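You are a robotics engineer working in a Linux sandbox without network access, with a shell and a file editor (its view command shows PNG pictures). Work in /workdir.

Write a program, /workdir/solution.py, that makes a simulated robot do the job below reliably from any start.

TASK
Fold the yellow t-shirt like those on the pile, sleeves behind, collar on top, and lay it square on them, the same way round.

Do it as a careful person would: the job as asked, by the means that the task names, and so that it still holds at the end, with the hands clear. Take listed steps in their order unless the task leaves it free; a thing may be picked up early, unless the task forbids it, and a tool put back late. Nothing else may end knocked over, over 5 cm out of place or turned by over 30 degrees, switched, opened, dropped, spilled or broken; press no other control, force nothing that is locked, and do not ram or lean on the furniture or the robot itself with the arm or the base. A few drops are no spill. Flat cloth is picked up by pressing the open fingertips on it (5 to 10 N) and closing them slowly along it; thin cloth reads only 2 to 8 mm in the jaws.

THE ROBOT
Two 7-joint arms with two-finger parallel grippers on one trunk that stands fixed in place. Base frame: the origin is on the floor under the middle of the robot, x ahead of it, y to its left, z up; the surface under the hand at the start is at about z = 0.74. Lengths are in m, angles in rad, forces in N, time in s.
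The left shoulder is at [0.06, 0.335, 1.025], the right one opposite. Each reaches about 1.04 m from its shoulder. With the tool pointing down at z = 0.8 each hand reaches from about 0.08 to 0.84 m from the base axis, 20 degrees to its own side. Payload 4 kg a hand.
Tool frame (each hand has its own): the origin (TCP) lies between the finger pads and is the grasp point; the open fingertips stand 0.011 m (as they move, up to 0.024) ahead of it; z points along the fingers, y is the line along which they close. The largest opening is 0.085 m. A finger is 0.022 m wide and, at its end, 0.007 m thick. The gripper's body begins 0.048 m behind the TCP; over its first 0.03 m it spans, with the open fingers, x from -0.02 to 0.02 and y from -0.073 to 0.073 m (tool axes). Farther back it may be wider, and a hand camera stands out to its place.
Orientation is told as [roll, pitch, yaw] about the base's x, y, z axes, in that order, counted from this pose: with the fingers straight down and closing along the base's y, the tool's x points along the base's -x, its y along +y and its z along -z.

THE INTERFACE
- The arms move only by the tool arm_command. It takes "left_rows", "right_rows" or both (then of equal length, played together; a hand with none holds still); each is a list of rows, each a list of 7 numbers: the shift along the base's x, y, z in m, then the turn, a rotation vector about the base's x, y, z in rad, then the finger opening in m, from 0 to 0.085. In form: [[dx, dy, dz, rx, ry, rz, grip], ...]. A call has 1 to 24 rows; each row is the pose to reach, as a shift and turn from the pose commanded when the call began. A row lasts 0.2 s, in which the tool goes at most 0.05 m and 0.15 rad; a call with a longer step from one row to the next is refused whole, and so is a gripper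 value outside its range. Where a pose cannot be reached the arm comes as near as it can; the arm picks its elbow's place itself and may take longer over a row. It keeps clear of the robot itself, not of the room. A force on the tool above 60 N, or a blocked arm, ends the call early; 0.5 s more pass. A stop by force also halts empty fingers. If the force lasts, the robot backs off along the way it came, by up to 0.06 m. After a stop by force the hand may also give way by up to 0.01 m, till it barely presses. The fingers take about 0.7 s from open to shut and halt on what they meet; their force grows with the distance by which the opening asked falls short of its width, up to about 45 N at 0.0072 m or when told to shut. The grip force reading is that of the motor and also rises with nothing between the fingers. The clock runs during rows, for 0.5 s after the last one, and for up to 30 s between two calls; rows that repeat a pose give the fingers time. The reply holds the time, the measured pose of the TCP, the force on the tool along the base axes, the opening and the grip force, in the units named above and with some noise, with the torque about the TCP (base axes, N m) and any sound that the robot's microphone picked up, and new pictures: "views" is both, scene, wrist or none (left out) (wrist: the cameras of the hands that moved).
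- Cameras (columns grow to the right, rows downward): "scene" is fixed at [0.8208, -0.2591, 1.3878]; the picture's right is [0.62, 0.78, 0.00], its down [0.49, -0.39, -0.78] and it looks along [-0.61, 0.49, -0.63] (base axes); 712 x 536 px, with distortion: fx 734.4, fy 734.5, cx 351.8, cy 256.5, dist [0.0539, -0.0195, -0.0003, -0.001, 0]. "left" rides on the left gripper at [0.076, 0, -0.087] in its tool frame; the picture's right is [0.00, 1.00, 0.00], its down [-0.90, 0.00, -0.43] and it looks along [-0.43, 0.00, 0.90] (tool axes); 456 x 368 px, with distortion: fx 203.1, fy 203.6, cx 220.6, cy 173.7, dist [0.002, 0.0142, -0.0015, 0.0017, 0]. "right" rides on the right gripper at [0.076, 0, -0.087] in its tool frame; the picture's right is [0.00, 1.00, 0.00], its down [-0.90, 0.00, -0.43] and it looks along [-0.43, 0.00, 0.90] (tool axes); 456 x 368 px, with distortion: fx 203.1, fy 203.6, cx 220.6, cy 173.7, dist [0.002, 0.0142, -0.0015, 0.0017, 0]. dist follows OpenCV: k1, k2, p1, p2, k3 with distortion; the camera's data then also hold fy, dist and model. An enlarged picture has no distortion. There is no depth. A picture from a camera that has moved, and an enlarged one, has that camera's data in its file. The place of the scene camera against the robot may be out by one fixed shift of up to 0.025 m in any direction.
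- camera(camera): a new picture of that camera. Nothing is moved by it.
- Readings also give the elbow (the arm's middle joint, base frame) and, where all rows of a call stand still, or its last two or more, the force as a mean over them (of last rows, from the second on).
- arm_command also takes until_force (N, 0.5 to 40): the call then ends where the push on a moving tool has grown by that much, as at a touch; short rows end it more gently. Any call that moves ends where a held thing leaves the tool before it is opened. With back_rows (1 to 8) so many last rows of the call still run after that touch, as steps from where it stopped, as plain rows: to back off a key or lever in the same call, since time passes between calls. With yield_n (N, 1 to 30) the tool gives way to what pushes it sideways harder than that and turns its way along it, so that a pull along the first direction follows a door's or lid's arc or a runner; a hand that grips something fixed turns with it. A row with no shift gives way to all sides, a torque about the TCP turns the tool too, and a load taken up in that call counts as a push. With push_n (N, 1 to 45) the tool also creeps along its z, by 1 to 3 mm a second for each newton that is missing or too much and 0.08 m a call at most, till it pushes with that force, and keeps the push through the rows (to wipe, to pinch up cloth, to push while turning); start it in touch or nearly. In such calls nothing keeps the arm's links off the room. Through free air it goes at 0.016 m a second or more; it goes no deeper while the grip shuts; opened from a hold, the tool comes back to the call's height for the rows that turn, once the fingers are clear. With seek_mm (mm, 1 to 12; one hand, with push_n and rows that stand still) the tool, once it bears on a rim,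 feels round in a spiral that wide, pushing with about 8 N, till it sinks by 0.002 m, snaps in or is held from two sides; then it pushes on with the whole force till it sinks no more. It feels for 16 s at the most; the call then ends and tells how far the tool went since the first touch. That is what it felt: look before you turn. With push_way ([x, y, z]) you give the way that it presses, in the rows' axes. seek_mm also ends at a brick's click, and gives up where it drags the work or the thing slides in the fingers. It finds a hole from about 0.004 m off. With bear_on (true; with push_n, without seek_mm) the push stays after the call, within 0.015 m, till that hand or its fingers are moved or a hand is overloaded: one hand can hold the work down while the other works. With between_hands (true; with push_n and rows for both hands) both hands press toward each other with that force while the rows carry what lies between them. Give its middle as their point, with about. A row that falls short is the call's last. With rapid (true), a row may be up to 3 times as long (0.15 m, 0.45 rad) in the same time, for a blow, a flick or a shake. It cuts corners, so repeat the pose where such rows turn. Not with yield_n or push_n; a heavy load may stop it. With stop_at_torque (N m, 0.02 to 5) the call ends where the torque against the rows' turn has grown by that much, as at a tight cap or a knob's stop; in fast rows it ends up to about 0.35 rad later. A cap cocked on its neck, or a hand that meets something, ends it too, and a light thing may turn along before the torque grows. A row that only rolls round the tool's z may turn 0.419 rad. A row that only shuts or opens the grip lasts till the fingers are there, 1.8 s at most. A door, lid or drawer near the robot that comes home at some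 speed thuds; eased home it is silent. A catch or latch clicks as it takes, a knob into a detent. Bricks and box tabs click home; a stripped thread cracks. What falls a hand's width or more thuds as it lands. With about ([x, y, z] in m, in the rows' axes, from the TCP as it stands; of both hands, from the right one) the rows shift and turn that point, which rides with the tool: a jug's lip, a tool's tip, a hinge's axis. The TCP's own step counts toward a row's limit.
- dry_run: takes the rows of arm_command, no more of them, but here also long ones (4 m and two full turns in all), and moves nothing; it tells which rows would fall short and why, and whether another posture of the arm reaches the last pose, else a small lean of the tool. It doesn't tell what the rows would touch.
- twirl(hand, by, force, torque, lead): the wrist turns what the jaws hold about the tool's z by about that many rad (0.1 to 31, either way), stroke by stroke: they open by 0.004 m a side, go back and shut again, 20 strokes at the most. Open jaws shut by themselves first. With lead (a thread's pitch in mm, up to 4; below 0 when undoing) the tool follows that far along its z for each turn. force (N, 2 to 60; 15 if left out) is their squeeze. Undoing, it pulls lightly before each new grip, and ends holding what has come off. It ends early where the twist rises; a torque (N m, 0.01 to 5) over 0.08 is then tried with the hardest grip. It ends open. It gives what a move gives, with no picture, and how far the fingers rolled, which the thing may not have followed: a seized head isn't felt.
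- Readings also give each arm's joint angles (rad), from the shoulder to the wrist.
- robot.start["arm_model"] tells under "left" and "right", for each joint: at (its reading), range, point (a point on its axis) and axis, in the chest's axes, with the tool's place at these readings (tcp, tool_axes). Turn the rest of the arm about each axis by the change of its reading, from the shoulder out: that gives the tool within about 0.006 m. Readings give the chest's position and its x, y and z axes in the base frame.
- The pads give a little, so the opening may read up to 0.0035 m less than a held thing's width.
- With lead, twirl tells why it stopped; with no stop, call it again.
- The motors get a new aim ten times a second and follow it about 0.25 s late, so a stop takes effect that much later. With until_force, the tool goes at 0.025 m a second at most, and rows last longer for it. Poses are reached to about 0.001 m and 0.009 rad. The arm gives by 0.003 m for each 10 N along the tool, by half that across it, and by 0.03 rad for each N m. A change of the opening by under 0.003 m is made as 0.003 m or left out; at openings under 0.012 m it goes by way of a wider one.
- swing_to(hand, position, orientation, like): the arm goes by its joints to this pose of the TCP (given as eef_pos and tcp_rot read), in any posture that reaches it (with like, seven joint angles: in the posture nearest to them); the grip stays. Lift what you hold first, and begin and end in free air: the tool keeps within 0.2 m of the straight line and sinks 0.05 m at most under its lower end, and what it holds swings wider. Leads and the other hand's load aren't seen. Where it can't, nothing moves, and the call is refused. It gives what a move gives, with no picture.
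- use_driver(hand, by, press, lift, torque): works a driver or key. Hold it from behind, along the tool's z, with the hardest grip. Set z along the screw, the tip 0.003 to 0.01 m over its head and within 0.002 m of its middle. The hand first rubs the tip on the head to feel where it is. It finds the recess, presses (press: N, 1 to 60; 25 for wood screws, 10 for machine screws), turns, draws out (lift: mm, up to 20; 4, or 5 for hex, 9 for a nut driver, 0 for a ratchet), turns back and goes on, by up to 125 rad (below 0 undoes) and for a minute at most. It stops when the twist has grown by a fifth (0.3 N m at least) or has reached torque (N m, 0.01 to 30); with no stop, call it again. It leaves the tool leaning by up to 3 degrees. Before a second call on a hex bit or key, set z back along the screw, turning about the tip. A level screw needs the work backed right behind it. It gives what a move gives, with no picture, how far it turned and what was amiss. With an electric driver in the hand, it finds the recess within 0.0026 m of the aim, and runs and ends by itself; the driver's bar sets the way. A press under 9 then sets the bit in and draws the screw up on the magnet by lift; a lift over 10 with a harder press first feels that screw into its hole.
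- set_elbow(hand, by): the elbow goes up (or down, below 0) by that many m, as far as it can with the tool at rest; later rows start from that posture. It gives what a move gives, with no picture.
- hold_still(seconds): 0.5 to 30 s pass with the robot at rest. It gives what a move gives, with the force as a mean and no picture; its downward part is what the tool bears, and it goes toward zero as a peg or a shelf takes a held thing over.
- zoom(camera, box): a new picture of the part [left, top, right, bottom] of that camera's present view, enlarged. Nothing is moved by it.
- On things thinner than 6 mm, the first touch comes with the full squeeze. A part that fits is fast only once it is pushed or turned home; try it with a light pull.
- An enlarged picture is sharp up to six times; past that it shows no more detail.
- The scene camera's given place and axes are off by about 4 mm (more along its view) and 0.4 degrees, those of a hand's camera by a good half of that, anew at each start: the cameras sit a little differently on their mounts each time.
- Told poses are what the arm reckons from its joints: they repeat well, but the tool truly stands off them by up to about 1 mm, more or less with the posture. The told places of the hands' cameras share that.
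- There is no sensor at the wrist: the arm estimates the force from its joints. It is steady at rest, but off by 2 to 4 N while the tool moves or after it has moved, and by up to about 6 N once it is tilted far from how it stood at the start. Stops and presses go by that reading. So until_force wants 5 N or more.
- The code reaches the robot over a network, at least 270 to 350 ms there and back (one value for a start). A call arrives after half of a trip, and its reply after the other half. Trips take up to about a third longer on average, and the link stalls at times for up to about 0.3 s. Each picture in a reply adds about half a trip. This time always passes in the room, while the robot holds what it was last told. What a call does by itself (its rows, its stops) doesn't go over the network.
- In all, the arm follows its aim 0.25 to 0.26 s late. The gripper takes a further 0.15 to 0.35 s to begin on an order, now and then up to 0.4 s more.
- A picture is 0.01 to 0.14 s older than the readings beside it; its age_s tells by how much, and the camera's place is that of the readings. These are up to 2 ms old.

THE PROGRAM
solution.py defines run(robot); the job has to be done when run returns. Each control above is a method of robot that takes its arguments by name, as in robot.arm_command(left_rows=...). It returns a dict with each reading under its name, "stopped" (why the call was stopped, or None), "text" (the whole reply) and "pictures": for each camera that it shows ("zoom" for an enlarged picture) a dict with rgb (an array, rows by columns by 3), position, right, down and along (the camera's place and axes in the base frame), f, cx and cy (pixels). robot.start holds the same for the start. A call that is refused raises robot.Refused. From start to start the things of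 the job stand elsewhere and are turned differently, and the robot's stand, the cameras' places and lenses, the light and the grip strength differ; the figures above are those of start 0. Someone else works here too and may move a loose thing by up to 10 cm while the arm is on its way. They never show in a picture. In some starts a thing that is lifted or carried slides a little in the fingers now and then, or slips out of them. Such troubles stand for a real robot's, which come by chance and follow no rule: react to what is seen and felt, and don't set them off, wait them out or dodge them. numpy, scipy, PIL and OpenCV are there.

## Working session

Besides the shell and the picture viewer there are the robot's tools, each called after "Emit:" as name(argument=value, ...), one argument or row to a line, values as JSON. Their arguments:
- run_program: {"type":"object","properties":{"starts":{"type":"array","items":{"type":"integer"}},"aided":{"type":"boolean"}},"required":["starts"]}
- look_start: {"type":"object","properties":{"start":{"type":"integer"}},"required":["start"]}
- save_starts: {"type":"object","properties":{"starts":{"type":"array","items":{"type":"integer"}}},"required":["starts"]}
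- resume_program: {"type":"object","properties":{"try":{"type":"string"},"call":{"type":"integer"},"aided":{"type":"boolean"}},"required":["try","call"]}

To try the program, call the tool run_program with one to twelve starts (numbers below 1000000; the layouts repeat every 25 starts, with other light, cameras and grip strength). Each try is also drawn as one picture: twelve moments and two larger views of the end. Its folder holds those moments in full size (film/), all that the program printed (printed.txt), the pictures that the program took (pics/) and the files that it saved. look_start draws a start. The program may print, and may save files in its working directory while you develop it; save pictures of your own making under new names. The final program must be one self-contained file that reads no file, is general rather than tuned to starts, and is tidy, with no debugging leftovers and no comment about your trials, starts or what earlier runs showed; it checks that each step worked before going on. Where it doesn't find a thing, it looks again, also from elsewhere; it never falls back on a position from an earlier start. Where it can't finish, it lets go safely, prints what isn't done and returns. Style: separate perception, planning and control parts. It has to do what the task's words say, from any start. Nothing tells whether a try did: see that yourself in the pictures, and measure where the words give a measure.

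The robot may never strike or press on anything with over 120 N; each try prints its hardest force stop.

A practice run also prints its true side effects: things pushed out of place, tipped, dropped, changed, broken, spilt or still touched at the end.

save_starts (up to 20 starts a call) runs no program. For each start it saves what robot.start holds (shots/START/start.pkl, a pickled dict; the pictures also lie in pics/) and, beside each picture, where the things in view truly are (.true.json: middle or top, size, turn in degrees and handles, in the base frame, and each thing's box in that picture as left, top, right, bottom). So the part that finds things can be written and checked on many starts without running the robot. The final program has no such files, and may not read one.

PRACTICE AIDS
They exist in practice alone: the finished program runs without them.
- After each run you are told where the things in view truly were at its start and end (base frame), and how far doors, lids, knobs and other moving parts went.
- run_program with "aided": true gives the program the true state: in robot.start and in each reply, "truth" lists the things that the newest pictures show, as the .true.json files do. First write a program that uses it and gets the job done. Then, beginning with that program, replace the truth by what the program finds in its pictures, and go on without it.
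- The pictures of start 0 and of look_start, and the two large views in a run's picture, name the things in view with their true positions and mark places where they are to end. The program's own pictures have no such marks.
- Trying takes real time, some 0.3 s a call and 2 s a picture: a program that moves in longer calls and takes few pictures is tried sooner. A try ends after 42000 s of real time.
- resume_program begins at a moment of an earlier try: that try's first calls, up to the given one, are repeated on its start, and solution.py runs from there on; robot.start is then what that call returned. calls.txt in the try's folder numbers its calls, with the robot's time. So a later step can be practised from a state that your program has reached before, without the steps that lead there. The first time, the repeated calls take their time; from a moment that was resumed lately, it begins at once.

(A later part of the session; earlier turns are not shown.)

```bash
cd /workdir && cat src/e_job.py
```

```text
class Job:
    """The steps of the job, each checked by a look before the next one."""

    def __init__(self, robot):
        self.arms = Arms(robot)
        self.site = Site(0.0, 0.3, 0.83)
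        self.table = self.pile = self.home = self.outline = self.pictures = self.misfolded = None
        self.top = TABLE_Z + 0.04
        self.doubted = self.laid = False
        self.undone = 'the shirt is not spread out'

    # ---- looking

    def parked(self, hand):
        return {hand: viewing(hand, [0.42, SIDE[hand] * max(0.35, SIDE[hand] * self.site.y + 0.42)], 1.15)}

    def survey(self):
        """Find the table, the pile and the loose shirt."""
        pictures = []
        for x, left, right in ((0.5, 0.25, -0.4), (0.42, 0.0, -0.65), (0.6, 0.5, -0.15)):
            views = {'left': viewing('left', [x, left], tilt=15), 'right': viewing('right', [x, right], tilt=15)}
            for hand in HANDS if self.arms.pose('right')[1] < left - 0.45 else HANDS[::-1]:
                self.arms.swing(hand, views[hand])
            pictures += [self.arms.photo(hand) for hand in HANDS]
            self.table = find_table(pictures)
            patches = sorted(outlines(cloth_mask(pictures, TABLE_Z + 0.025)), key=lambda patch: -fit_box(patch, (1, 0)).fill)
            if self.table and len(patches) > 1:
                for k, patch in enumerate(patches):
                    if self.find_pile(fit_box(patch, (1, 0))):
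                        self.outline = max(patches[:k] + patches[k + 1:], key=area)
                        self.site = work_site(self.table, self.pile.frame)
                        self.arms.farthest = self.table.front + TABLE_DEPTH - 0.03
                        note('table', self.table, self.site)
                        return
        raise Stuck('the pile and the shirt were not found')

    def find_pile(self, box):
        """Whether a patch is the pile: square, with a collar on top. If so, note which way it lies and feel its height."""
        self.pile = box
        outline, box, close_up = self.look_at_pile()
        boxes = [fit_box(outline, axis) for axis in (box.frame.axis, box.frame.left, -box.frame.axis, -box.frame.left)]
        clarity = [find_collar(close_up, self.level(), far_edge(box)).clarity for box in boxes]
        self.pile = boxes[int(np.argmax(clarity))]
        note('pile', np.array(clarity), self.pile.frame.origin, self.pile.frame.heading, *self.pile[1:])
        if max(clarity) < 1.6 or self.pile.fill < 0.8:
            return False
        self.top = self.feel_top()
        return True

    def feel_top(self):
        middle = self.pile.frame.origin
        return TABLE_Z + 0.002 + self.arms.touch('right', pinching('right', middle, TABLE_Z, bearing('right', middle)), 0.09, 5)

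    def level(self):
        """The height at which the pile shows its outline."""
        return self.top + (0.014 if self.laid else -0.004)

    def look_at_pile(self):
        """Look at the pile with the right hand's camera; gives its outline, its box and a close picture."""
        note('stage', 'pile')
        frame, z = self.pile.frame, self.level()
        out = direction(0.5 * bearing('right', frame.origin))
        for height in (1.12, 1.25):
            self.arms.go({**self.parked('left'), 'right': viewing('right', frame.origin - 0.08 * out, height, 24, heading(out))})
            picture = self.arms.photo('right')
            patches = [patch for patch in outlines(cloth_mask([picture], z)) if distance(centre(patch), frame.origin) < 0.2]
            if patches:
                outline = min(patches, key=lambda patch: distance(centre(patch), frame.origin))
                box = fit_box(outline, frame.axis)
                if distance(box.frame.origin, frame.origin) < 0.04 or height > 1.2:
                    return outline, box, self.arms.close_up('right', picture, [at(xy, z) for xy in corners(box.frame, 0.27, 0.27)])
                frame = box.frame
        raise Stuck('the pile is not in sight')

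    def locate_pile(self):
        self.pile = self.pile._replace(frame=self.look_at_pile()[1].frame)

    def seek(self, middle, z=TABLE_Z + 0.005):
        """Look for the shirt beside the pile with both hands' cameras, around a point and then from farther apart."""
        apart = 0.17
        for _ in range(3):
            self.arms.go({hand: viewing(hand, [np.clip(middle[0] - 0.07, 0.42, 0.62), middle[1] + SIDE[hand] * apart]) for hand in HANDS})
            self.pictures = {hand: self.arms.photo(hand) for hand in HANDS}
            note('zoom')
            off_pile = (abs(self.pile.frame.local(GRID)) > (self.pile.length / 2 + 0.03, self.pile.width / 2 + 0.03)).any(-1)
            patches = outlines(cloth_mask(self.pictures.values(), z) & off_pile)
            apart = 0.17 if patches else apart + 0.12
            if patches:
                self.outline = max(patches, key=area)
                cut = cut_off(self.outline, self.pictures.values(), z)
                note('cut', len(cut))
                if len(cut) < 5:
                    break
                middle = (centre(self.outline) + cut.mean(0)) / 2
        return bool(patches)

    def look(self, middle=None, z=TABLE_Z + 0.005):
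        """Take the shirt's outline anew, around where it was unless told otherwise."""
        if self.arms.state['clock'] > TIME_LIMIT:
            raise Stuck('the tries are used up')
        if not self.seek(centre(self.outline) if middle is None else middle, z):
            raise Stuck('the shirt is not in sight')

    def collar_at(self, edge, z):
        """The front neckline at an edge of the shirt, from close pictures at the place of the last look."""
        region = [at(xy, z) for xy in corners(Frame(edge.point(-0.05, 0), edge.axis), 0.18, 0.24)]
        collar = max((find_collar(self.arms.close_up(hand, picture, region), z, edge) for hand, picture in self.pictures.items()),
                     key=lambda collar: collar.clarity)
        note('collar', collar.clarity, edge.local(collar.point))
        return collar

    # ---- taking hold

    def hover(self, grips, height=0.10, in_turn=False):
        """Bring the hands over their grips; gives their pictures."""
        note('stage', 'hover')
        note('grips', *grips.values())
        for hands in [[hand] for hand in grips] if in_turn else [grips]:
            self.arms.move({hand: raised(hand, grips[hand], height) for hand in hands})
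        return {hand: self.arms.photo(hand) for hand in grips}

    def pinch(self, grips, least=2.5):
        if self.arms.pinch(grips, centre(self.outline), least):
            return True
        self.arms.let_go(grips)
        return False

    def take(self, grips, least=2.5, in_turn=False):
        """Pinch the shirt if it still lies as it was seen; False, with the hands empty, if it is not held."""
        pictures = self.hover(grips, in_turn=in_turn)
        self.doubted = not self.doubted and any(has_moved(pictures[hand], self.outline, fingertips(grips[hand])[:2]) for hand in grips)
        return not self.doubted and self.pinch(grips, least)

    def take_side(self, shirt, same, grips):
        """Take a side of the shirt, for which the other hand reaches across behind the hand of that side."""
        other = OTHER[same]
        self.arms.move({other: holding(other, shirt.frame.point(0.13, SIDE[other] * 0.12), 0.92, SIDE[same] * 40, 27, 0.022)})
        return self.take(grips, in_turn=True)

    def uncross(self, shirt, hand):
        self.arms.move({hand: holding(hand, shirt.frame.point(0.12, SIDE[hand] * 0.2), 0.95, 0, 20, 0.05)})

    def set_down(self):
        """Lay whatever the hands still hold on the work site, and open them."""
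        hands = self.arms.shut()
        holders = [hand for hand in hands if self.arms.holds(hand)]
        if hands:
            height = max(1.1, *(self.arms.pose(hand)[2] for hand in hands))
            high, low = abreast([self.site.near + 0.25, self.site.y], 0.12, height), abreast([self.site.near + 0.1, self.site.y], 0.12, 0.79)
            self.arms.move({hand: raised(hand, self.arms.pose(hand), height - self.arms.pose(hand)[2]) for hand in hands}, high)
            self.arms.move({hand: low[hand] for hand in holders or hands})
            self.arms.let_go(hands)

    # ---- spreading out

    def hang_out(self):
        """Lift the shirt by one pinch, from the table or off the pile, shake its folds out and trail it down across the site."""
        site = self.site
        note('stage', 'heap')
        if not self.laid and self.seek([site.near + 0.2, site.y]):
            hand, grip = outer_grip(self.outline)
        elif self.laid or self.feel_top() > self.top + 0.005:
            self.outline = corners(self.pile.frame, self.pile.length, self.pile.width)
            shoulder = self.pile.frame.point(0.055, -0.055)
            hand, grip = 'right', pinching('right', shoulder, self.top + 0.016, bearing('right', shoulder), 0, 0.045)
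        else:
            raise Stuck('the shirt is not in sight')
        self.laid = False
        self.arms.go(self.parked(OTHER[hand]))
        self.hover({hand: grip})
        if not self.pinch({hand: grip}):
            raise Spoiled('the shirt could not be taken')
        self.arms.carry({hand: moved(hand, grip, [0, 0, 0.45], 0.0)}, {hand: holding(hand, [site.near + 0.3, site.y - SIDE[hand] * 0.1], 1.33, 0, 20)})
        self.arms.shake()
        self.arms.carry({hand: holding(hand, [site.near + 0.05, site.y + SIDE[hand] * 0.22], 0.77, 0)})
        self.arms.let_go([hand])

    def open_out(self, ways):
        """Take the shirt's ends in two directions, stretch it between them and trail it down toward the robot."""
        arms, site = self.arms, self.site
        grips = {hand: end_grip(hand, self.outline, ways[hand]) for hand in HANDS}
        for hand, picture in self.hover(grips, 0.13).items():
            edge = np.vstack([np.zeros((0, 2)), *outlines(cloth_mask([picture], TABLE_Z + 0.005), 0.002)])
            edge = edge[np.linalg.norm(edge - tip(self.outline, ways[hand], 0), axis=1) < 0.035]
            if len(edge) < 10:
                return False
            grips[hand] = end_grip(hand, edge, ways[hand])
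        if not self.pinch(grips):
            return False
        top = [site.near + 0.40, site.y]
        middle = (np.mean([grip[:2] for grip in grips.values()], axis=0) + top) / 2
        arms.carry({hand: shifted(grip, [0, 0, 0.06], 0.0) for hand, grip in grips.items()},
                   {hand: holding(hand, middle + [0, 0.145 * side], 1.0, 35 * side) for hand, side in SIDE.items()},
                   abreast(top, 0.14, 1.26, 15))
        half = arms.pull_taut(top, 1.26, 0.26)
        arms.carry(abreast(top, half, 1.15, 9), abreast([site.near + 0.04, site.y], half, 0.78), abreast([site.near, site.y], half - 0.012, 0.765))
        arms.let_go(HANDS)
        return True

    def spread_by_hem(self, hem):
        """Let the shirt hang from the corners of its hem and trail it down, collar first, away from the robot."""
        arms, site = self.arms, self.site
        grips = hem_grips(hem)
        if not self.take(grips):
            return False
        top = [0.50, site.y]
        arms.carry({hand: shifted(grip, [0, -0.015 * SIDE[hand], 0.06], 0.0) for hand, grip in grips.items()},
                   abreast(top, distance(hem.left, hem.right) / 2 - 0.045, 1.27, 15))
        half = arms.pull_taut(top, 1.27, HEM_WIDTH / 2 + 0.02)
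        start = max(site.hem - SHIRT_LENGTH - 0.16, 0.21)
        neck = site.hem - SHIRT_LENGTH - 0.02
        stations = ((start, 1.25), (start + 0.21, 1.08), (neck + 0.30, 1.02), (site.hem - 0.07, 0.795))
        arms.carry(*(abreast([x, site.y], half, z, np.clip(60 * (z - 1.0), 0, 15)) for x, z in stations),
                   {**abreast([site.hem - 0.015, site.y], half, 0.752), 'step': 0.03})
        arms.let_go(HANDS, (0.02, 0))
        return True

    def turn_over(self, shirt):
        plan = plan_turning_over(shirt, self.site)
        if self.take_side(shirt, 'left', plan.grips):
            self.arms.carry(*plan.path)
            self.arms.let_go(HANDS, (0, -0.02))
        self.uncross(shirt, 'right')

    def open_heap(self, middle, slant=None):
        """Open a heap by its ends, at a slant to its length; with no slant, a bundle by its sleeves."""
        for _ in range(3):
            note('stage', 'heap')
            self.look(middle)
            if self.open_out(SLEEVE_WAYS if slant is None else end_ways(self.outline, slant)):
                return

    def unfold(self, outline, frame):
        """Shake a badly folded shirt out by its collar; False if it could not be taken."""
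        plan = plan_unfolding(outline, frame, (self.top if self.laid else TABLE_Z) + 0.003, self.site)
        self.outline = outline
        self.hover(plan.grips)
        if not self.pinch(plan.grips):
            return False
        self.laid = False
        self.arms.carry(*plan.path)
        self.arms.shake()
        self.arms.carry(*plan.release)
        self.arms.let_go(HANDS)
        return True

    def spread_out(self):
        """Bring the opened shirt to lie flat on its front with the hem away from the robot, by its hem and its sleeves in turn."""
        site = self.site
        by_hem = 0
        for _ in range(8):
            note('stage', 'spread' if by_hem else 'opened')
            self.look([site.hem - 0.25 if by_hem else site.near + 0.2, site.y])
            hem = find_hem(self.outline, 0)
            shirt = hem and measure_shirt(self.outline, -hem.inward)
            note('shirt', *((hem.flaw, shirt.frame.heading, shirt.length, shirt.width, area(self.outline), lies_flat(shirt)) if hem else ()))
            if hem and lies_flat(shirt) and abs(shirt.frame.heading) < 12 and abs(shirt.frame.origin[1] - site.y) < 0.06:
                if self.collar_at(Frame(shirt.frame.origin, -shirt.frame.axis), TABLE_Z + 0.005).clarity < CLEAR_COLLAR:
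                    return shirt
                self.turn_over(shirt)
                by_hem = 0
            elif hem and by_hem < (2 if hem.flaw < 0.022 and shirt.length > SHIRT_LENGTH - 0.03 else 1):
                by_hem += self.spread_by_hem(hem)
            elif area(self.outline) < 0.55 * SHIRT_LENGTH * HEM_WIDTH:
                break
            elif self.open_out(SLEEVE_WAYS):
                by_hem = 0
        raise Spoiled('the shirt does not lie flat')

    # ---- folding

    def pat(self, hands, points, z):
        """Press puffed cloth down at some points with the flat of the fingers."""
        last = None
        for xy in points:
            hand, pose = patting(hands, xy, z)
            note('pat', hand, pose)
            if hand:
                if hand != last:
                    self.arms.go(self.parked(OTHER[hand]))
                self.arms.touch(hand, pose, 0.05, 8)
                hands, last = [hand], hand

    def fold_side(self, shirt, same):
        """Fold one side, with its sleeve, onto the back; gives the shirt with its frame on the middle of the strip to be."""
        side, half = SIDE[same], self.pile.width / 2
        for _ in range(3):
            plan = plan_side_fold(shirt, same, half)
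            if plan.grips and self.take_side(shirt, same, plan.grips):
                self.arms.deliver(*plan.path)
                self.arms.smooth_open(plan.release, TABLE_Z + 0.003, 0.06)
            self.uncross(shirt, OTHER[same])
            note('stage', 'side' if same == 'left' else 'strip')
            self.look()
            shirt = recentred(measure_shirt(self.outline, shirt.frame.axis), half)
            offsets = flanks(shirt, side) - half
            note('flanks', offsets, shirt.length, shirt.width)
            if offsets.min() < -0.06 or shirt.length < SHIRT_LENGTH - 0.04:
                break
            if offsets.max() < 0.035:
                return shirt
        raise Spoiled(f'the {same} side is not folded straight')

    def fold_in_half(self, strip):
        """Flatten the sleeves and fold the collar end over onto the hem; gives the folded shirt's box."""
        self.pat(HANDS, [strip.frame.point(0.13, v) for v in (0.045, -0.045)], TABLE_Z + 0.004)
        for _ in range(3):
            note('stage', 'strip2')
            self.look()
            strip = measure_shirt(self.outline, strip.frame.axis)
            plan = plan_half_fold(strip)
            if self.take(plan.grips):
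                break
        else:
            raise Spoiled('the shoulders could not be taken')
        self.arms.deliver(*plan.path)
        self.arms.let_go(HANDS, 0.045 * strip.frame.axis, 0.0)
        note('stage', 'folded')
        self.look(strip.frame.point(0.7 * strip.length, 0), TABLE_Z + 0.01)
        packet = fit_box(self.outline, strip.frame.axis)
        self.judge(self.outline, packet, self.collar_at(far_edge(packet), TABLE_Z + 0.015))
        return packet

    def judge(self, outline, box, collar):
        """Have a badly folded or laid shirt done again; if it is too late for that, give its fault."""
        fault = fault_of(outline, box, collar, self.pile)
        if self.laid and overhang(outline, self.pile) > 0.038:
            fault = 'it does not lie square on the pile'
        if fault and self.arms.state['clock'] < LAST_ATTEMPT:
            frame = Frame(box.frame.point(0, box.frame.local(collar.point)[1]), box.frame.axis)
            self.misfolded = (outline, frame) if collar.clarity > CLEAR_COLLAR else None
            raise Spoiled(fault)
        return fault

    # ---- laying on the pile

    def slide_pile(self, target, near_enough):
        """Push the pile along the table, looking after each push, until it is near enough to a target."""
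        for _ in range(4):
            push = distance(target, self.pile.frame.origin) > near_enough and next_push(self.pile, target)
            if not push:
                break
            note('push', push[0][2]['right'], push[1].frame.origin - self.pile.frame.origin)
            ways, self.pile = push
            self.arms.move({'right': raised('right', ways[0]['right'], 0.13)})
            self.arms.move(*ways)
            self.arms.move({'right': raised('right', self.arms.pose('right'), 0.15)})
            self.locate_pile()

    def bring_pile_in_reach(self):
        self.locate_pile()
        if not in_reach(self.pile.frame, 0.015):
            self.home = self.pile.frame.origin if self.home is None else self.home
            place = place_in_reach(self.pile, self.table, self.outline)
            if place is not None:
                self.slide_pile(place, 0.02)
        if not in_reach(self.pile.frame, 0.04):
            raise Stuck('the pile cannot be brought within reach of both hands')

    def put_pile_back(self):
        if self.home is not None:
            self.slide_pile(self.home, 0.025)

    def clear_site(self):
        if self.pile.frame.origin[1] > self.site.y - 0.39:
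            self.put_pile_back()

    def look_at_laid(self):
        """The outline, the box and the collar of the shirt on top of the pile."""
        outline, box, close_up = self.look_at_pile()
        note('laid', self.pile.frame.local(box.frame.origin), box.frame.heading - self.pile.frame.heading, overhang(outline, self.pile))
        return outline, box, find_collar(close_up, self.level(), far_edge(box))

    def lay(self, packet):
        """Carry the folded shirt onto the pile; gives the fault that it is left with, if any."""
        for _ in range(3):
            self.bring_pile_in_reach()
            plan = plan_laying(self.outline, packet, self.pile, self.top)
            if self.take(plan.grips, 4.5):
                break
            self.look(z=TABLE_Z + 0.01)
            packet = fit_box(self.outline, packet.frame.axis)
        else:
            raise Spoiled('the folded shirt could not be taken')
        note('stage', 'lifted')
        self.arms.carry(*plan.path[:4])
        self.arms.deliver(*plan.path[4:])
        self.laid = True
        if not self.arms.move(*plan.release):
            self.arms.let_go(HANDS)
        note('rename', 'laid')
        return self.judge(*self.look_at_laid())

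    def finish(self):
        """Pat the laid shirt down and put the pile back; gives the fault that a last look shows, if any."""
        self.pat(['right'], [self.pile.frame.point(-0.02, v) for v in (0.045, -0.045)], self.top + 0.006)
        note('rename', 'back')
        self.put_pile_back()
        note('rename', 'patted')
        if self.home is not None and distance(self.home, self.pile.frame.origin) > 0.045:
            return 'the pile is not back in its place'
        return fault_of(*self.look_at_laid(), self.pile)

    # ---- the whole job

    def start_over(self):
        self.set_down()
        misfolded, self.misfolded = self.misfolded, None
        unfolded = misfolded and self.unfold(*misfolded)
        if not unfolded:
            self.hang_out()
        self.clear_site()
        self.open_heap([self.site.near + 0.2, self.site.y], None if unfolded else 0)

    def attempt(self, first):
        self.undone = 'the shirt is not spread out'
        if first:
            self.open_heap(None, -33)
        else:
            self.start_over()
        shirt = self.spread_out()
        self.undone = 'the shirt is not folded'
        for hand in HANDS:
            shirt = self.fold_side(shirt, hand)
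        packet = self.fold_in_half(shirt)
        self.undone = 'the folded shirt does not lie neatly on the pile'
        faults = [self.lay(packet), self.finish()]
        if any(faults):
            raise Stuck(faults[0] or faults[1])

    def run(self):
        self.survey()
        for k in range(6):
            try:
                return self.attempt(k == 0)
            except Spoiled as reason:
                print(f'Attempt {k + 1} failed: {reason}.')
                if self.arms.state['clock'] > LAST_ATTEMPT:
                    break
        raise Stuck('the tries are used up')

    def give_up(self):
        """Let go, and put the pile back where it stood."""
        self.set_down()
        with suppress(Stuck):
            self.put_pile_back()


def run(robot):
    job = Job(robot)
    try:
        job.run()
    except (Stuck, robot.Refused) as reason:
        print(f'Not done: {job.undone}, as {reason}.')
        job.give_up()
    job.arms.go({**job.parked('left'), **job.parked('right')})
```

```bash
cd /workdir && cat src/b_see.py && cat mk.sh && cat mkfinal.py && ls
```

```text
# ======================================================================== perception

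CLEAR_COLLAR = 1.1
CELL = 0.002
CORNER = np.array([1.20, 0.90])
SHAPE = (550, 1050)
GRID = CORNER - np.moveaxis(np.indices(SHAPE), 0, -1) * CELL

Table = namedtuple('Table', 'front left')
Box = namedtuple('Box', 'frame length width fill')
Edge = namedtuple('Edge', 'left right inward flaw')
Shirt = namedtuple('Shirt', 'frame length width outline')
Collar = namedtuple('Collar', 'clarity point')


def project(picture, points):
    """Pixel columns and rows of base-frame points, and whether the gripper may hide them."""
    d = np.asarray(points, float) - picture['position']
    depth = np.maximum(d @ picture['along'], 1e-3)
    x, y = d @ picture['right'] / depth, d @ picture['down'] / depth
    hidden = y > 0.10 + 0.5 * np.maximum(abs(x) - 0.6, 0)
    if 'dist' in picture:
        k1, k2, p1, p2, k3 = picture['dist']
        r2 = np.minimum(x * x + y * y, 3.0)
        g = 1 + r2 * (k1 + r2 * (k2 + r2 * k3))
        x, y = (x * g + 2 * p1 * x * y + p2 * (r2 + 2 * x * x),
                y * g + p1 * (r2 + 2 * y * y) + 2 * p2 * x * y)
    return picture['cx'] + picture['f'] * x, picture['cy'] + picture.get('fy', picture['f']) * y, hidden


def top_view(picture, z, grid=GRID):
    """A hand camera's picture laid onto the plane at height z, and where it surely shows that plane."""
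    u, v, hidden = project(picture, np.dstack([grid, np.full(grid.shape[:2], z)]))
    rgb = cv2.remap(picture['rgb'], u.astype('f4'), v.astype('f4'), cv2.INTER_LINEAR).astype('f4')
    rows, columns = picture['rgb'].shape[:2]
    inside = (u > 1) & (u < columns - 2) & (v > 1) & (v < rows - 2)
    return rgb * inside[..., None], inside & ~hidden


def is_yellow(rgb):
    return np.minimum(rgb[..., 0], rgb[..., 1]) - rgb[..., 2] > np.minimum(0.25 * (rgb.max(-1) + 25), 42)


def is_blue(rgb):
    return rgb[..., 2] > 1.25 * rgb[..., 0] + 10


def cloth_mask(pictures, z):
    """The cells at height z that are yellow in every picture that shows them."""
    yes, no = np.zeros(SHAPE, bool), np.zeros(SHAPE, bool)
    for picture in pictures:
        rgb, seen = top_view(picture, z)
        yellow = is_yellow(rgb)
        yes |= yellow
        no |= seen & ~yellow
    return cv2.morphologyEx((yes & ~no).astype('u1'), cv2.MORPH_OPEN, np.ones((3, 3)))


def area(outline):
    return cv2.contourArea(outline.astype('f4'))


def centre(outline):
    m = cv2.moments(outline.astype('f4'))
    return np.array([m['m10'], m['m01']]) / m['m00']


def outlines(mask, least=0.012):
    """The outlines of the larger patches, as points on the table in anticlockwise order."""
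    found = [CORNER - c[:, 0, ::-1] * CELL for c in cv2.findContours(mask, cv2.RETR_EXTERNAL, cv2.CHAIN_APPROX_NONE)[0]]
    found = [c for c in found if area(c) > least]
    return [c if cv2.contourArea(c.astype('f4'), True) > 0 else c[::-1] for c in found]


def cut_off(outline, pictures, z):
    """The points of an outline that lie at the rim of what some pictures show."""
    points = np.column_stack([outline, np.full(len(outline), z)])
    shown = np.zeros(len(outline), bool)
    for picture in pictures:
        pixels = np.array(project(picture, points)[:2]).T
        shown |= ((pixels > 4) & (pixels < np.array(picture['rgb'].shape[1::-1]) - 5)).all(1)
    return outline[~shown]


def find_table(pictures):
    """The front and left edges of the bluish top that surrounds the cloth."""
    top = np.zeros(SHAPE, 'u1')
    for picture in pictures:
        rgb, seen = top_view(picture, TABLE_Z)
        rgb = cv2.blur(rgb, (5, 5)) + 1
        cloth = is_yellow(rgb)
        gap = cv2.distanceTransform((~cloth).astype('u1'), cv2.DIST_L2, 3) * CELL
        around = seen & (gap > 0.02) & (gap < 0.05)
        if not around.any():
            continue
        blueness = np.log(rgb[..., 2] ** 2 / (rgb[..., 0] * rgb[..., 1]))
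        top |= cloth | (blueness > np.median(blueness[around]) - 0.3) & (rgb[..., 2] > 0.55 * np.median(rgb[around][:, 2]))
    found = outlines(cv2.morphologyEx(top, cv2.MORPH_OPEN, np.ones((15, 15))), 0.3)
    if not found:
        return None
    x, y = max(found, key=area).T
    return Table(float(np.percentile(x, 10)), float(np.percentile(y, 95)))


def fit_box(outline, axis):
    """The rectangle that most of an outline follows, with its u axis the one nearest to axis."""
    best = None
    for angle in heading(axis) + np.arange(-45, 45, 1.0):
        local = Frame((0, 0), direction(angle)).local(outline)
        low, high = np.percentile(local, [9, 91], axis=0)
        gaps = np.minimum(abs(local - low), abs(local - high)).min(1)
        cost = np.minimum(gaps, 0.012).mean()
        if best is None or cost < best[0]:
            best = cost, angle, low, high
    _, angle, low, high = best
    frame = Frame(Frame((0, 0), direction(angle)).point(*(low + high) / 2), direction(angle))
    length, width = high - low
    return Box(frame, length, width, area(outline) / np.prod(np.ptp(frame.local(outline), axis=0)))


def long_axis(outline):
    m = cv2.moments(outline.astype('f4'))
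    return direction(np.degrees(np.arctan2(2 * m['mu11'], m['mu20'] - m['mu02'])) / 2)


def tip(outline, way, inset):
    """A point just inside the outline where it reaches farthest in a direction."""
    reach = outline @ way
    near = outline[reach > reach.max() - 0.005]
    side = np.median(near @ across(way))
    return way * (reach.max() - inset) + across(way) * side


def find_hem(outline, expected):
    """The edge most like a hem: straight, as wide, with square corners, and rather toward an expected heading."""
    best = None
    count = len(outline)
    for angle in range(-180, 180, 4):
        out = direction(angle)
        first, last = (int(np.argmax(outline @ (out + side * 0.6 * across(out)))) for side in (-1, 1))
        right, left = outline[first], outline[last]
        width = distance(left, right)
        if not 0.22 < width < 0.41:
            continue
        frame = Frame((left + right) / 2, -across(left - right))
        local = frame.local(outline)
        along = local[np.arange(first, first + (last - first) % count + 1) % count]
        sides = [local[(start + step * np.arange(15, 45)) % count] for start, step in ((first, -1), (last, 1))]
        flaw = (2 * abs(along[:, 0]).mean() + np.mean([abs(abs(side[:, 1]) - width / 2).mean() for side in sides])
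                + 0.25 * max(abs(width - HEM_WIDTH) - 0.02, 0) + 0.006 * (abs(wrap(angle - expected)) > 48))
        if flaw < (best.flaw if best else 0.05):
            best = Edge(left, right, -frame.axis, flaw)
    return best


def measure_shirt(outline, axis):
    """A shirt that lies out lengthwise; its frame runs from between the collar's tips to the middle of the hem."""
    frame = Frame(centre(outline), axis)
    for _ in range(2):
        u, v = frame.local(outline).T
        first = np.argmin(u)
        second = np.argmin(u + (abs(abs(v - v[first]) - COLLAR_WIDTH) > 0.03))
        neck = (outline[first] + outline[second]) / 2
        end = np.median(u[u > u.max() - 0.03])
        sides = v[abs(u - end + 0.05) < 0.03]
        hem = frame.point(end, (sides.max() + sides.min()) / 2)
        frame = Frame(neck, hem - neck)
    return Shirt(frame, distance(hem, neck), np.ptp(sides), outline)


def recentred(shirt, half):
    """With its left side folded, a shirt's middle line meets the hem half the folded width from that side."""
    if not 2 * half + 0.035 < shirt.width < HEM_WIDTH - 0.035:
        return shirt
    hem = shirt.frame.point(shirt.length, shirt.width / 2 - half)
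    return shirt._replace(frame=Frame(shirt.frame.origin, hem - shirt.frame.origin))


def flanks(shirt, side):
    """How far one side stands off the middle line, at even steps from the shoulder to the hem."""
    u, v = shirt.frame.local(shirt.outline).T
    return np.array([(side * v)[abs(u - at_u) < 0.02].max(initial=0) for at_u in np.linspace(0.07, shirt.length - 0.03, 10)])


def lies_flat(shirt):
    """Whether a shirt shows its full length and width, with both sleeves out."""
    sides = np.array([flanks(shirt, side) for side in (1, -1)])
    return (abs(shirt.length - SHIRT_LENGTH) < 0.03 and abs(sides[:, 5:] - HEM_WIDTH / 2).max() < 0.022
            and sides[:, :4].max(1).min() > HEM_WIDTH / 2 + 0.018 and area(shirt.outline) > 0.9 * SHIRT_LENGTH * HEM_WIDTH)


def overhang(outline, box):
    """How far an outline sticks out of a box."""
    return float((abs(box.frame.local(outline)) - (box.length / 2, box.width / 2)).max())


def far_edge(box):
    return Frame(box.frame.point(box.length / 2, 0), box.frame.axis)


def fault_of(outline, box, collar, model):
    """What keeps a folded shirt from being like a model; None if nothing does."""
    note('packet', *box[1:], overhang(outline, box), collar.clarity, box.frame.local(collar.point))
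    if not all(-0.025 < excess < 0.038 for excess in (box.length - model.length, box.width - model.width)):
        return 'it is not of the size of the pile'
    if box.fill < 0.82 or overhang(outline, box) > 0.02:
        return 'it is not square'
    if collar.clarity < CLEAR_COLLAR or abs(box.frame.local(collar.point)[1]) > 0.033:
        return 'its collar does not show in the middle'
    return None


def has_moved(picture, outline, point):
    """Whether a close picture shows table inside an outline, or cloth well outside it, around a point."""
    grid = np.asarray(point) + (np.moveaxis(np.indices((35, 35)), 0, -1) - 17) * 0.004
    rgb, seen = top_view(picture, TABLE_Z + 0.01, grid)
    contour = outline.astype('f4')
    depth = np.reshape([cv2.pointPolygonTest(contour, xy, True) for xy in grid.reshape(-1, 2).tolist()], seen.shape)
    wrong = seen & ((depth > 0.012) & is_blue(rgb) | (depth < -0.025) & is_yellow(rgb))
    note('moved', int(wrong.sum()), int(seen.sum()))
    return wrong.sum() > 12


def find_collar(picture, z, edge):
    """How clearly the deep neckline of a shirt's front shows at an edge whose frame points outward, and its lowest point."""
    grid = edge.origin + (np.moveaxis(np.indices((150, 260)), 0, -1) - 130) * 0.001 @ np.array([edge.axis, edge.left])
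    rgb, _ = top_view(picture, z, grid)
    cloth = cv2.erode(is_yellow(rgb).astype('u1'), np.ones((11, 11))) > 0
    best = Collar(0.0, edge.origin)
    if cloth.mean() < 0.3:
        return best
    shade = np.log(rgb[..., 0] + rgb[..., 1] + 1)
    seams = cv2.GaussianBlur(shade, (0, 0), 4.0) - cv2.GaussianBlur(shade, (0, 0), 1.2)
    seams = np.clip(seams / (np.percentile(abs(seams[cloth]), 60) + 1e-6), -3, 3) * cloth
    s = np.linspace(-1, 1, 60)
    for half, power, skew in product((40, 45, 50, 55, 60), (1.8, 2.2, 2.6), (-8, -4, 0, 4, 8)):
        curve = np.rint([25 + 40 * abs(s) ** power, 75 + half * s + skew * s * s]).astype(int).T
        pieces = np.array([seams[row:row + 60, column:column + 111] for row, column in curve]).reshape(6, 10, 60, 111).mean(1)
        clarity = np.sort(pieces, axis=0)[:4].mean(0)
        row, column = np.unravel_index(np.argmax(clarity), clarity.shape)
        if clarity[row, column] > best.clarity:
            best = Collar(float(clarity[row, column]), grid[25 + row, 75 + column])
    return best


def zoom_box(picture, points):
    """The part of a picture, in its own proportions, that shows some points."""
    pixels = np.array(project(picture, points)[:2]).T
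    size = np.array(picture['rgb'].shape[1::-1])
    half = size * np.clip((np.ptp(pixels, axis=0) / size).max(), 0.2, 1.0) / 2
    middle = np.clip((pixels.min(0) + pixels.max(0)) / 2, half, size - half)
    return [int(x) for x in (*middle - half, *middle + half)]
cd /workdir; f=""; for n in "$@"; do f="$f dev/$n.py"; done; cat src/a_base.py src/b_see.py src/c_plan.py src/d_arms.py src/e_job.py $f > solution.py
"""the final program: the sources without their logging lines"""
import re,sys
t=''.join(open(f'/workdir/src/{n}.py').read() for n in ('a_base','b_see','c_plan','d_arms','e_job'))
t=re.sub(r"^ *note\(.*\)\n","",t,flags=re.M).replace('def note(*a): pass\n','')
assert 'note(' not in t
open(sys.argv[1] if len(sys.argv)>1 else '/workdir/solution.py','w').write(t)
ca.py
cg.py
ct.py
cv.py
dev
fa.py
fv.py
gv.py
hf.py
hm.py
hv.py
lg.py
lp.py
lt.py
m.py
mk.sh
mkfinal.py
mock.py
old
ov.py
pics
pr.py
pv.py
runs
rv.py
sf.py
sh.py
shots
sl.py
solution.py
src
st.py
start0
sv.py
th.py
tmp
tools_montage.py
tt.py
util.py
```

```bash
cd /workdir && cp -r src old/src_028 && cat lg.py && python lg.py 28 1003 | tail -80
```

```text
"""lg.py run start [from-stage] [n]: compact log"""
import sys,re
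t=open(f'runs/{int(sys.argv[1]):03d}_start{sys.argv[2]}/log.txt').read()
if len(sys.argv)>3: t=t[t.index('## stage '+sys.argv[3]):]
out=[];last={}
for l in t.split('\n'):
    if re.match(r'\d+ \[.*(camera|zoom)',l) or l.startswith('   T') or not l.strip(' !'): continue
    m=re.match(r'(\d+) \[(\d+)s (\S+)\] (\w+) (.*)',l)
    if m: hands=[h for h in 'lr' if {'l':'left','r':'right'}[h] in m[5]]; out.append(f"{m[1]} t{m[3]} "+(m[4] if m[4]!='arm_command' else 'n'+re.search(r': (\d+)',m[5])[1])); continue
    m=re.match(r'   ([lr]) \[(.*?)\] \[(.*?)\] F\[(.*?)\] o(\S+) (\S+) q(.*)',l)
    if m:
        if m[1] in hands:
            p=[round(float(x),3) for x in m[2].split(',')]; r=[int(x) for x in m[3].split(',')]
            out[-1]+=f" {m[1].upper()}{p[0]},{p[1]},{p[2]} {(r[2]+360)%360-180}/{r[1]} F{','.join(str(round(float(x))) for x in m[4].split(','))} o{float(m[5])*1000:.1f}"+(' q'+m[7].replace(' ','') if 'q' in sys.argv[5:] else '')
        continue
    out.append(l.strip()[:230].replace('np.float64',''))
print('\n'.join(out[:int(sys.argv[4]) if len(sys.argv)>4 else 999]))
! right hand out of reach, approached as far as the arm can: row 1 (row 1: joint 1 at its end (1 is at the shoulder); short by 0.023 m and 0.105 rad)
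198 t397.3 n4 L0.416,0.35,1.169 0/12 F0,-1,0 o85.1 R0.413,-0.7,1.156 -48/23 F0,-1,-4 o85.1
! right hand out of reach, approached as far as the arm can: row 1 (row 1: joint 1 at its end (1 is at the shoulder); short by 0.023 m and 0.105 rad)
## push [0.334, -0.731, 0.76, -14.0, 20.376, -5.08, 0.085] [0.028, -0.019]
201 t399.9 n6 R0.409,-0.7,1.147 -46/23 F0,0,-1 o85.1
! right hand out of reach, approached as far as the arm can: row 1 (row 1: joint 1 at its end (1 is at the shoulder); short by 0.031 m and 0.07 rad)
202 t401.0 n6 R0.406,-0.701,1.14 -44/23 F1,0,0 o85.1
! right hand out of reach, approached as far as the arm can: row 1 (row 1: joint 1 at its end (1 is at the shoulder); short by 0.03 m and 0.07 rad)
203 t402.3 n6 R0.404,-0.701,1.134 -43/23 F0,-1,0 o85.1
! right hand out of reach, approached as far as the arm can: row 1 (row 1: joint 1 at its end (1 is at the shoulder); short by 0.03 m and 0.07 rad)
204 t403.7 n5 R0.399,-0.701,1.124 -42/23 F0,-2,0 o85.1
! right hand out of reach, approached as far as the arm can: row 1 (row 1: joint 1 at its end (1 is at the shoulder); short by 0.034 m and 0.087 rad)
205 t404.8 n5 R0.394,-0.701,1.114 -40/23 F1,-1,0 o85.1
! right hand out of reach, approached as far as the arm can: row 1 (row 1: joint 1 at its end (1 is at the shoulder); short by 0.032 m and 0.07 rad)
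206 t405.9 n5 R0.394,-0.701,1.112 -40/23 F0,-1,0 o85.1
! right hand out of reach, approached as far as the arm can: row 1 (row 1: joint 1 at its end (1 is at the shoulder); short by 0.037 m and 0.087 rad)
207 t407.0 n14 R0.393,-0.702,1.107 -39/23 F1,-1,-2 o85.1
! right hand out of reach, approached as far as the arm can: row 1 (row 1: joint 1 at its end (1 is at the shoulder); short by 0.041 m and 0.052 rad)
208 t408.4 n14 R0.391,-0.701,1.097 -38/23 F0,0,0 o85.1
! right hand out of reach, approached as far as the arm can: row 1 (row 1: joint 1 at its end (1 is at the shoulder); short by 0.035 m and 0.052 rad)
209 t409.8 n14 R0.39,-0.702,1.093 -37/23 F0,-1,-1 o85.1
! right hand out of reach, approached as far as the arm can: row 1 (row 1: joint 1 at its end (1 is at the shoulder); short by 0.036 m and 0.052 rad)
210 t410.9 n14 R0.39,-0.701,1.089 -37/23 F0,-1,-2 o85.1
! right hand out of reach, approached as far as the arm can: row 1 (row 1: joint 1 at its end (1 is at the shoulder); short by 0.039 m and 0.052 rad)
211 t412.1 n14 R0.39,-0.701,1.086 -36/23 F0,-1,0 o85.1
! right hand out of reach, approached as far as the arm can: row 1 (row 1: joint 1 at its end (1 is at the shoulder); short by 0.039 m and 0.052 rad)
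212 t413.1 n14 R0.389,-0.702,1.083 -36/23 F0,-1,-1 o85.1
! right hand out of reach, approached as far as the arm can: row 1 (row 1: joint 1 at its end (1 is at the shoulder); short by 0.039 m and 0.052 rad)
213 t414.5 n4 R0.39,-0.702,1.148 -36/24 F0,-1,-3 o85.1
! right hand out of reach, approached as far as the arm can: row 2 (row 2: joint 1 at its end (1 is at the shoulder); short by 0.011 m and 0.0 rad)
214 t415.6 n2 R0.392,-0.701,1.16 -35/24 F1,-1,-1 o85.1
! right hand out of reach, approached as far as the arm can: row 1 (row 1: joint 1 at its end (1 is at the shoulder); short by 0.03 m and 0.017 rad)
215 t416.8 n2 R0.391,-0.7,1.173 -35/24 F0,-1,-3 o85.1
! right hand out of reach, approached as far as the arm can: row 1 (row 1: joint 1 at its end (1 is at the shoulder); short by 0.023 m and 0.017 rad)
216 t417.9 n2 R0.391,-0.699,1.183 -35/24 F0,0,-3 o85.1
! right hand out of reach, approached as far as the arm can: row 1 (row 1: joint 1 at its end (1 is at the shoulder); short by 0.02 m and 0.017 rad)
217 t419.0 n2 R0.391,-0.699,1.188 -35/24 F0,0,-3 o85.1
! right hand out of reach, approached as far as the arm can: row 1 (row 1: joint 1 at its end (1 is at the shoulder); short by 0.022 m and 0.017 rad)
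218 t420.1 n1 R0.392,-0.698,1.19 -35/25 F0,0,-2 o85.1
! right hand out of reach, approached as far as the arm can: row 1 (row 1: joint 1 at its end (1 is at the shoulder); short by 0.042 m and 0.035 rad)
## stage back
219 t421.3 n3 L0.416,0.35,1.169 0/12 F-1,-1,-1 o85.1 R0.392,-0.698,1.19 -35/25 F0,-1,-2 o85.1
! right hand out of reach, approached as far as the arm can: row 1 (row 1: joint 1 at its end (1 is at the shoulder); short by 0.035 m and 0.07 rad)
220 t422.4 n3 L0.416,0.35,1.169 0/12 F1,0,0 o85.1 R0.392,-0.698,1.19 -35/25 F-1,0,-3 o85.1
! right hand out of reach, approached as far as the arm can: row 1 (row 1: joint 1 at its end (1 is at the shoulder); short by 0.035 m and 0.07 rad)
221 t423.5 n3 L0.416,0.35,1.169 0/12 F1,0,0 o85.1 R0.392,-0.698,1.19 -35/25 F0,0,-3 o85.1
! right hand out of reach, approached as far as the arm can: row 1 (row 1: joint 1 at its end (1 is at the shoulder); short by 0.035 m and 0.07 rad)
222 t424.6 n3 L0.415,0.35,1.17 0/12 F0,0,0 o85.1 R0.392,-0.698,1.19 -35/25 F0,0,-3 o85.1
! right hand out of reach, approached as far as the arm can: row 1 (row 1: joint 1 at its end (1 is at the shoulder); short by 0.035 m and 0.07 rad)
223 t425.7 n3 L0.416,0.35,1.17 0/12 F-1,1,0 o85.1 R0.392,-0.698,1.19 -35/25 F0,0,-3 o85.1
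! right hand out of reach, approached as far as the arm can: row 1 (row 1: joint 1 at its end (1 is at the shoulder); short by 0.035 m and 0.07 rad)
224 t426.8 n3 L0.416,0.35,1.17 0/12 F-1,1,0 o85.1 R0.392,-0.698,1.19 -35/25 F0,0,-3 o85.1
! right hand out of reach, approached as far as the arm can: row 1 (row 1: joint 1 at its end (1 is at the shoulder); short by 0.035 m and 0.07 rad)
## stage patted
227 t429.3 n2 L0.416,0.35,1.17 0/12 F-1,1,0 o85.1 R0.392,-0.699,1.191 -35/25 F1,0,-2 o85.1
! right hand out of reach, approached as far as the arm can: row 1 (row 1: joint 1 at its end (1 is at the shoulder); short by 0.044 m and 0.105 rad)
228 t430.4 n2 L0.416,0.35,1.169 0/12 F0,1,-1 o85.1 R0.393,-0.7,1.191 -34/25 F-1,0,-2 o85.1
! right hand out of reach, approached as far as the arm can: row 1 (row 1: joint 1 at its end (1 is at the shoulder); short by 0.044 m and 0.105 rad)
229 t431.5 n2 L0.416,0.35,1.17 0/12 F0,1,-1 o85.1 R0.394,-0.7,1.191 -34/25 F-1,0,-3 o85.1
! right hand out of reach, approached as far as the arm can: row 1 (row 1: joint 1 at its end (1 is at the shoulder); short by 0.044 m and 0.105 rad)
230 t432.6 n2 L0.416,0.35,1.17 0/12 F0,1,-1 o85.1 R0.394,-0.701,1.191 -34/25 F0,-1,-1 o85.1
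! right hand out of reach, approached as far as the arm can: row 1 (row 1: joint 1 at its end (1 is at the shoulder); short by 0.044 m and 0.105 rad)
231 t433.8 n2 L0.416,0.35,1.169 0/12 F1,1,1 o85.1 R0.395,-0.702,1.191 -33/25 F-1,-2,-2 o85.1
! right hand out of reach, approached as far as the arm can: row 1 (row 1: joint 1 at its end (1 is at the shoulder); short by 0.043 m and 0.105 rad)
232 t434.9 n2 L0.416,0.35,1.169 0/12 F1,1,1 o85.1 R0.395,-0.702,1.192 -33/25 F-1,-2,-1 o85.1
! right hand out of reach, approached as far as the arm can: row 1 (row 1: joint 1 at its end (1 is at the shoulder); short by 0.043 m and 0.105 rad)
## laid [-0.0, -0.0] -1.0 0.012
## packet 0.227 0.214 0.909 0.005 2.48 [0.065, -0.003]
235 t437.8 n5 L0.416,0.35,1.169 0/12 F1,0,0 o85.1 R0.399,-0.683,1.187 -26/23 F-1,-1,-2 o85.1
! right hand out of reach, approached as far as the arm can: row 2 (row 2: joint 1 at its end (1 is at the shoulder); short by 0.017 m and 0.14 rad)
236 t439.0 n4 L0.416,0.35,1.169 0/12 F0,0,0 o85.1 R0.401,-0.673,1.185 -22/21 F0,-2,-2 o85.1
! right hand out of reach, approached as far as the arm can: row 1 (row 1: joint 1 at its end (1 is at the shoulder); short by 0.008 m and 0.07 rad)
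237 t440.1 n4 L0.416,0.35,1.169 0/12 F0,-1,0 o85.1 R0.403,-0.668,1.185 -21/20 F-2,-1,-2 o85.1
! right hand out of reach, approached as far as the arm can: row 1 (row 1: joint 1 at its end (1 is at the shoulder); short by 0.01 m and 0.087 rad)
238 t441.3 n4 L0.416,0.35,1.169 0/12 F0,-1,0 o85.1 R0.407,-0.66,1.185 -18/19 F0,-1,-1 o85.1
! right hand out of reach, approached as far as the arm can: row 1 (row 1: joint 1 at its end (1 is at the shoulder); short by 0.007 m and 0.052 rad)
239 t443.1 n3 L0.416,0.351,1.17 0/12 F0,0,0 o85.1 R0.408,-0.651,1.183 -14/18 F0,-2,-1 o85.1
! right hand out of reach, approached as far as the arm can: row 1 (row 1: joint 1 at its end (1 is at the shoulder); short by 0.007 m and 0.07 rad)
240 t444.2 n3 L0.416,0.35,1.17 0/12 F1,1,0 o85.1 R0.408,-0.649,1.183 -14/18 F1,-1,-2 o85.1
! right hand out of reach, approached as far as the arm can: row 1 (row 1: joint 1 at its end (1 is at the shoulder); short by 0.011 m and 0.087 rad)
```

```bash
cd /workdir && python lg.py 28 1003 lifted 75 q | grep -v "^!" | cut -c1-330
```

```text
## stage lifted
131 t298.0 n23 L0.287,-0.46,1.013 -61/47 F0,0,0 o7.7 q[1.6,0.8,0.5,1.1,-0.3,0.5,-0.1] R0.277,-0.644,1.014 66/45 F-1,4,0 o5.9 q[-1.8,0.8,-1.0,1.4,-0.0,1.6,2.1]
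132 t301.2 n11 L0.475,-0.477,0.818 -61/48 F-2,0,1 o7.7 q[1.2,1.2,0.2,0.8,-0.3,0.3,0.2] R0.459,-0.65,0.819 66/45 F-1,0,1 o5.9 q[-1.4,1.2,-0.8,1.2,0.1,1.3,2.0]
133 t304.9 n14 L0.512,-0.448,0.926 -61/48 F-1,0,-1 o38.1 q[1.1,1.1,0.1,0.8,-0.3,0.4,0.2] R0.49,-0.685,0.928 66/45 F-1,0,-1 o37.6 q[-1.3,1.1,-0.8,0.9,0.0,1.6,1.9]
## stage laid
134 t310.1 n18 L0.417,0.349,1.17 0/12 F-2,0,-1 o85.1 q[0.7,-0.1,0.7,1.6,0.1,1.4,-0.0] R0.325,-0.53,1.138 -16/24 F0,-1,-2 o85.1 q[-1.8,-0.3,-0.6,1.8,-0.5,1.3,0.9]
## laid [-0.001, 0.008] -4.0 0.021
## packet 0.225 0.216 0.909 0.007 2.564 [0.066, -0.003]
## pat right [0.397, -0.531, 0.816, -77.544, 7.765, -35.153, 0.04]
137 t312.8 n1 L0.415,0.349,1.169 0/12 F-1,0,-1 o85.1 q[0.7,-0.1,0.7,1.6,0.1,1.4,-0.0]
138 t315.7 n10 R0.397,-0.531,0.866 -77/36 F1,-1,0 o40.0 q[-2.4,-0.9,-1.7,2.3,-1.1,0.4,-0.0]
139 t318.6 n2 R0.398,-0.531,0.815 -78/36 F1,0,0 o40.0 q[-2.5,-0.9,-2.0,2.3,-1.5,0.2,0.3]
## touch -0.001 -0.2
140 t320.6 n4 R0.397,-0.531,0.916 -78/36 F1,0,-2 o40.0 q[-2.3,-0.9,-1.5,2.2,-0.9,0.6,-0.1]
## pat right [0.386, -0.614, 0.805, -88.905, 1.433, -74.986, 0.04]
141 t323.3 n8 R0.386,-0.614,0.854 -88/75 F1,-2,-1 o40.0 q[-2.3,-1.8,-1.7,2.2,-1.2,0.3,-0.6]
142 t326.2 n2 R0.387,-0.613,0.817 -89/74 F-2,-1,1 o40.0 q[-2.3,-1.8,-1.8,2.2,-1.2,0.4,-0.7]
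## touch 0.012 2.2
143 t327.8 n3 R0.386,-0.615,0.905 -88/76 F0,-2,-4 o40.0 q[-2.3,-1.7,-1.6,2.2,-1.1,0.3,-0.5]
## push [0.38, -0.423, 0.76, -94.0, -1.465, -20.949, 0.085] [0.078, -0.273]
144 t330.1 n7 R0.383,-0.397,0.934 -94/21 F1,-1,-2 o85.1 q[-2.1,-1.0,-1.3,2.0,-0.8,1.2,-0.6]
145 t335.7 n22 R0.458,-0.675,0.763 -94/21 F1,-2,-3 o85.1 q[-3.0,-1.4,-1.7,1.8,-1.4,1.1,-0.1]
146 t337.5 n4 R0.459,-0.675,0.914 -94/21 F1,0,-3 o85.1 q[-3.0,-1.2,-1.5,1.6,-1.1,1.3,-0.2]
## stage back
147 t339.8 n9 L0.415,0.351,1.17 0/12 F1,-1,0 o85.1 q[0.7,-0.1,0.7,1.6,0.1,1.4,-0.0] R0.448,-0.702,0.966 -78/19 F-1,0,-2 o85.1 q[-3.1,-1.0,-1.5,1.6,-1.1,1.3,0.2]
148 t341.0 n7 L0.415,0.351,1.17 0/12 F1,-1,0 o85.1 q[0.7,-0.1,0.7,1.6,0.1,1.4,-0.0] R0.447,-0.702,0.967 -77/19 F0,0,-2 o85.1 q[-3.1,-1.0,-1.5,1.6,-1.0,1.3,0.2]
149 t342.2 n7 L0.414,0.35,1.17 0/12 F0,0,0 o85.1 q[0.7,-0.1,0.7,1.6,0.1,1.4,-0.0] R0.448,-0.702,0.968 -77/19 F0,0,-1 o85.1 q[-3.1,-1.0,-1.6,1.6,-1.0,1.3,0.2]
150 t343.3 n7 L0.415,0.35,1.17 0/12 F0,0,-1 o85.1 q[0.7,-0.1,0.7,1.6,0.1,1.4,-0.0] R0.448,-0.702,0.969 -77/19 F-1,-1,-1 o85.1 q[-3.1,-0.9,-1.6,1.6,-1.0,1.3,0.2]
151 t344.6 n7 L0.415,0.35,1.17 0/12 F0,0,-1 o85.1 q[0.7,-0.1,0.7,1.6,0.1,1.4,-0.0] R0.448,-0.702,0.971 -76/19 F1,0,-1 o85.1 q[-3.1,-0.9,-1.6,1.6,-1.0,1.3,0.2]
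152 t345.8 n7 L0.415,0.35,1.17 0/12 F0,0,-1 o85.1 q[0.7,-0.1,0.7,1.6,0.1,1.4,-0.0] R0.448,-0.702,0.971 -76/19 F0,0,-2 o85.1 q[-3.1,-0.9,-1.6,1.6,-1.0,1.2,0.2]
## push [0.335, -0.733, 0.76, -13.0, 20.462, -4.724, 0.085] [0.027, -0.018]
155 t348.3 n8 R0.447,-0.703,0.972 -75/19 F0,-2,-1 o85.1 q[-3.1,-1.0,-1.5,1.6,-1.0,1.3,0.2]
156 t349.4 n8 R0.446,-0.702,0.972 -75/19 F0,-2,-1 o85.1 q[-3.1,-0.9,-1.5,1.6,-1.0,1.3,0.2]
157 t350.6 n8 R0.446,-0.703,0.971 -74/19 F1,0,-3 o85.1 q[-3.1,-1.0,-1.5,1.6,-1.0,1.3,0.3]
158 t351.7 n8 R0.445,-0.702,0.971 -74/19 F0,0,-2 o85.1 q[-3.1,-0.9,-1.6,1.6,-1.0,1.2,0.3]
159 t352.9 n8 R0.445,-0.702,0.971 -73/19 F0,-1,0 o85.1 q[-3.1,-1.0,-1.5,1.6,-1.0,1.3,0.3]
160 t354.0 n8 R0.444,-0.701,0.971 -73/19 F1,-2,0 o85.1 q[-3.1,-0.9,-1.6,1.6,-1.0,1.2,0.3]
161 t355.1 n15 R0.443,-0.702,0.97 -72/19 F0,1,-1 o85.1 q[-3.1,-0.9,-1.6,1.6,-1.0,1.2,0.3]
162 t356.2 n15 R0.442,-0.702,0.968 -71/19 F1,0,-1 o85.1 q[-3.1,-0.9,-1.6,1.6,-1.0,1.2,0.3]
163 t357.4 n15 R0.442,-0.702,0.967 -71/19 F0,0,0 o85.1 q[-3.1,-0.9,-1.6,1.6,-1.0,1.2,0.3]
164 t358.5 n15 R0.441,-0.701,0.966 -70/19 F0,0,-1 o85.1 q[-3.1,-0.9,-1.6,1.6,-1.0,1.2,0.4]
165 t359.6 n15 R0.437,-0.701,0.961 -68/19 F1,-2,0 o85.1 q[-3.1,-0.9,-1.6,1.7,-1.1,1.2,0.4]
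166 t360.8 n15 R0.435,-0.701,0.958 -67/19 F1,1,0 o85.1 q[-3.1,-0.9,-1.5,1.7,-1.1,1.2,0.5]
167 t362.6 n4 R0.436,-0.699,1.097 -67/20 F0,0,-3 o85.1 q[-3.1,-0.7,-1.6,1.4,-0.7,1.4,0.2]
## stage back
168 t363.7 n6 L0.416,0.351,1.17 0/12 F0,0,0 o85.1 q[0.7,-0.1,0.7,1.6,0.1,1.4,-0.0] R0.436,-0.699,1.097 -66/20 F1,-1,-2 o85.1 q[-3.1,-0.7,-1.5,1.4,-0.8,1.4,0.2]
169 t364.8 n6 L0.415,0.35,1.17 0/12 F0,0,0 o85.1 q[0.7,-0.1,0.7,1.6,0.1,1.4,-0.0] R0.435,-0.7,1.098 -65/20 F1,0,-2 o85.1 q[-3.1,-0.7,-1.6,1.4,-0.8,1.4,0.2]
170 t365.9 n6 L0.415,0.35,1.17 0/12 F0,0,0 o85.1 q[0.7,-0.1,0.7,1.6,0.1,1.4,-0.0] R0.436,-0.7,1.099 -65/20 F1,0,-1 o85.1 q[-3.1,-0.7,-1.6,1.4,-0.8,1.4,0.3]
171 t367.1 n6 L0.415,0.35,1.17 0/12 F0,0,0 o85.1 q[0.7,-0.1,0.7,1.6,0.1,1.4,-0.0] R0.436,-0.701,1.1 -64/21 F0,0,-1 o85.1 q[-3.1,-0.7,-1.6,1.4,-0.8,1.4,0.3]
172 t368.4 n6 L0.415,0.35,1.17 0/12 F0,0,0 o85.1 q[0.7,-0.1,0.7,1.6,0.1,1.4,-0.0] R0.437,-0.702,1.101 -64/21 F-1,-1,-2 o85.1 q[-3.1,-0.7,-1.6,1.4,-0.8,1.4,0.3]
```

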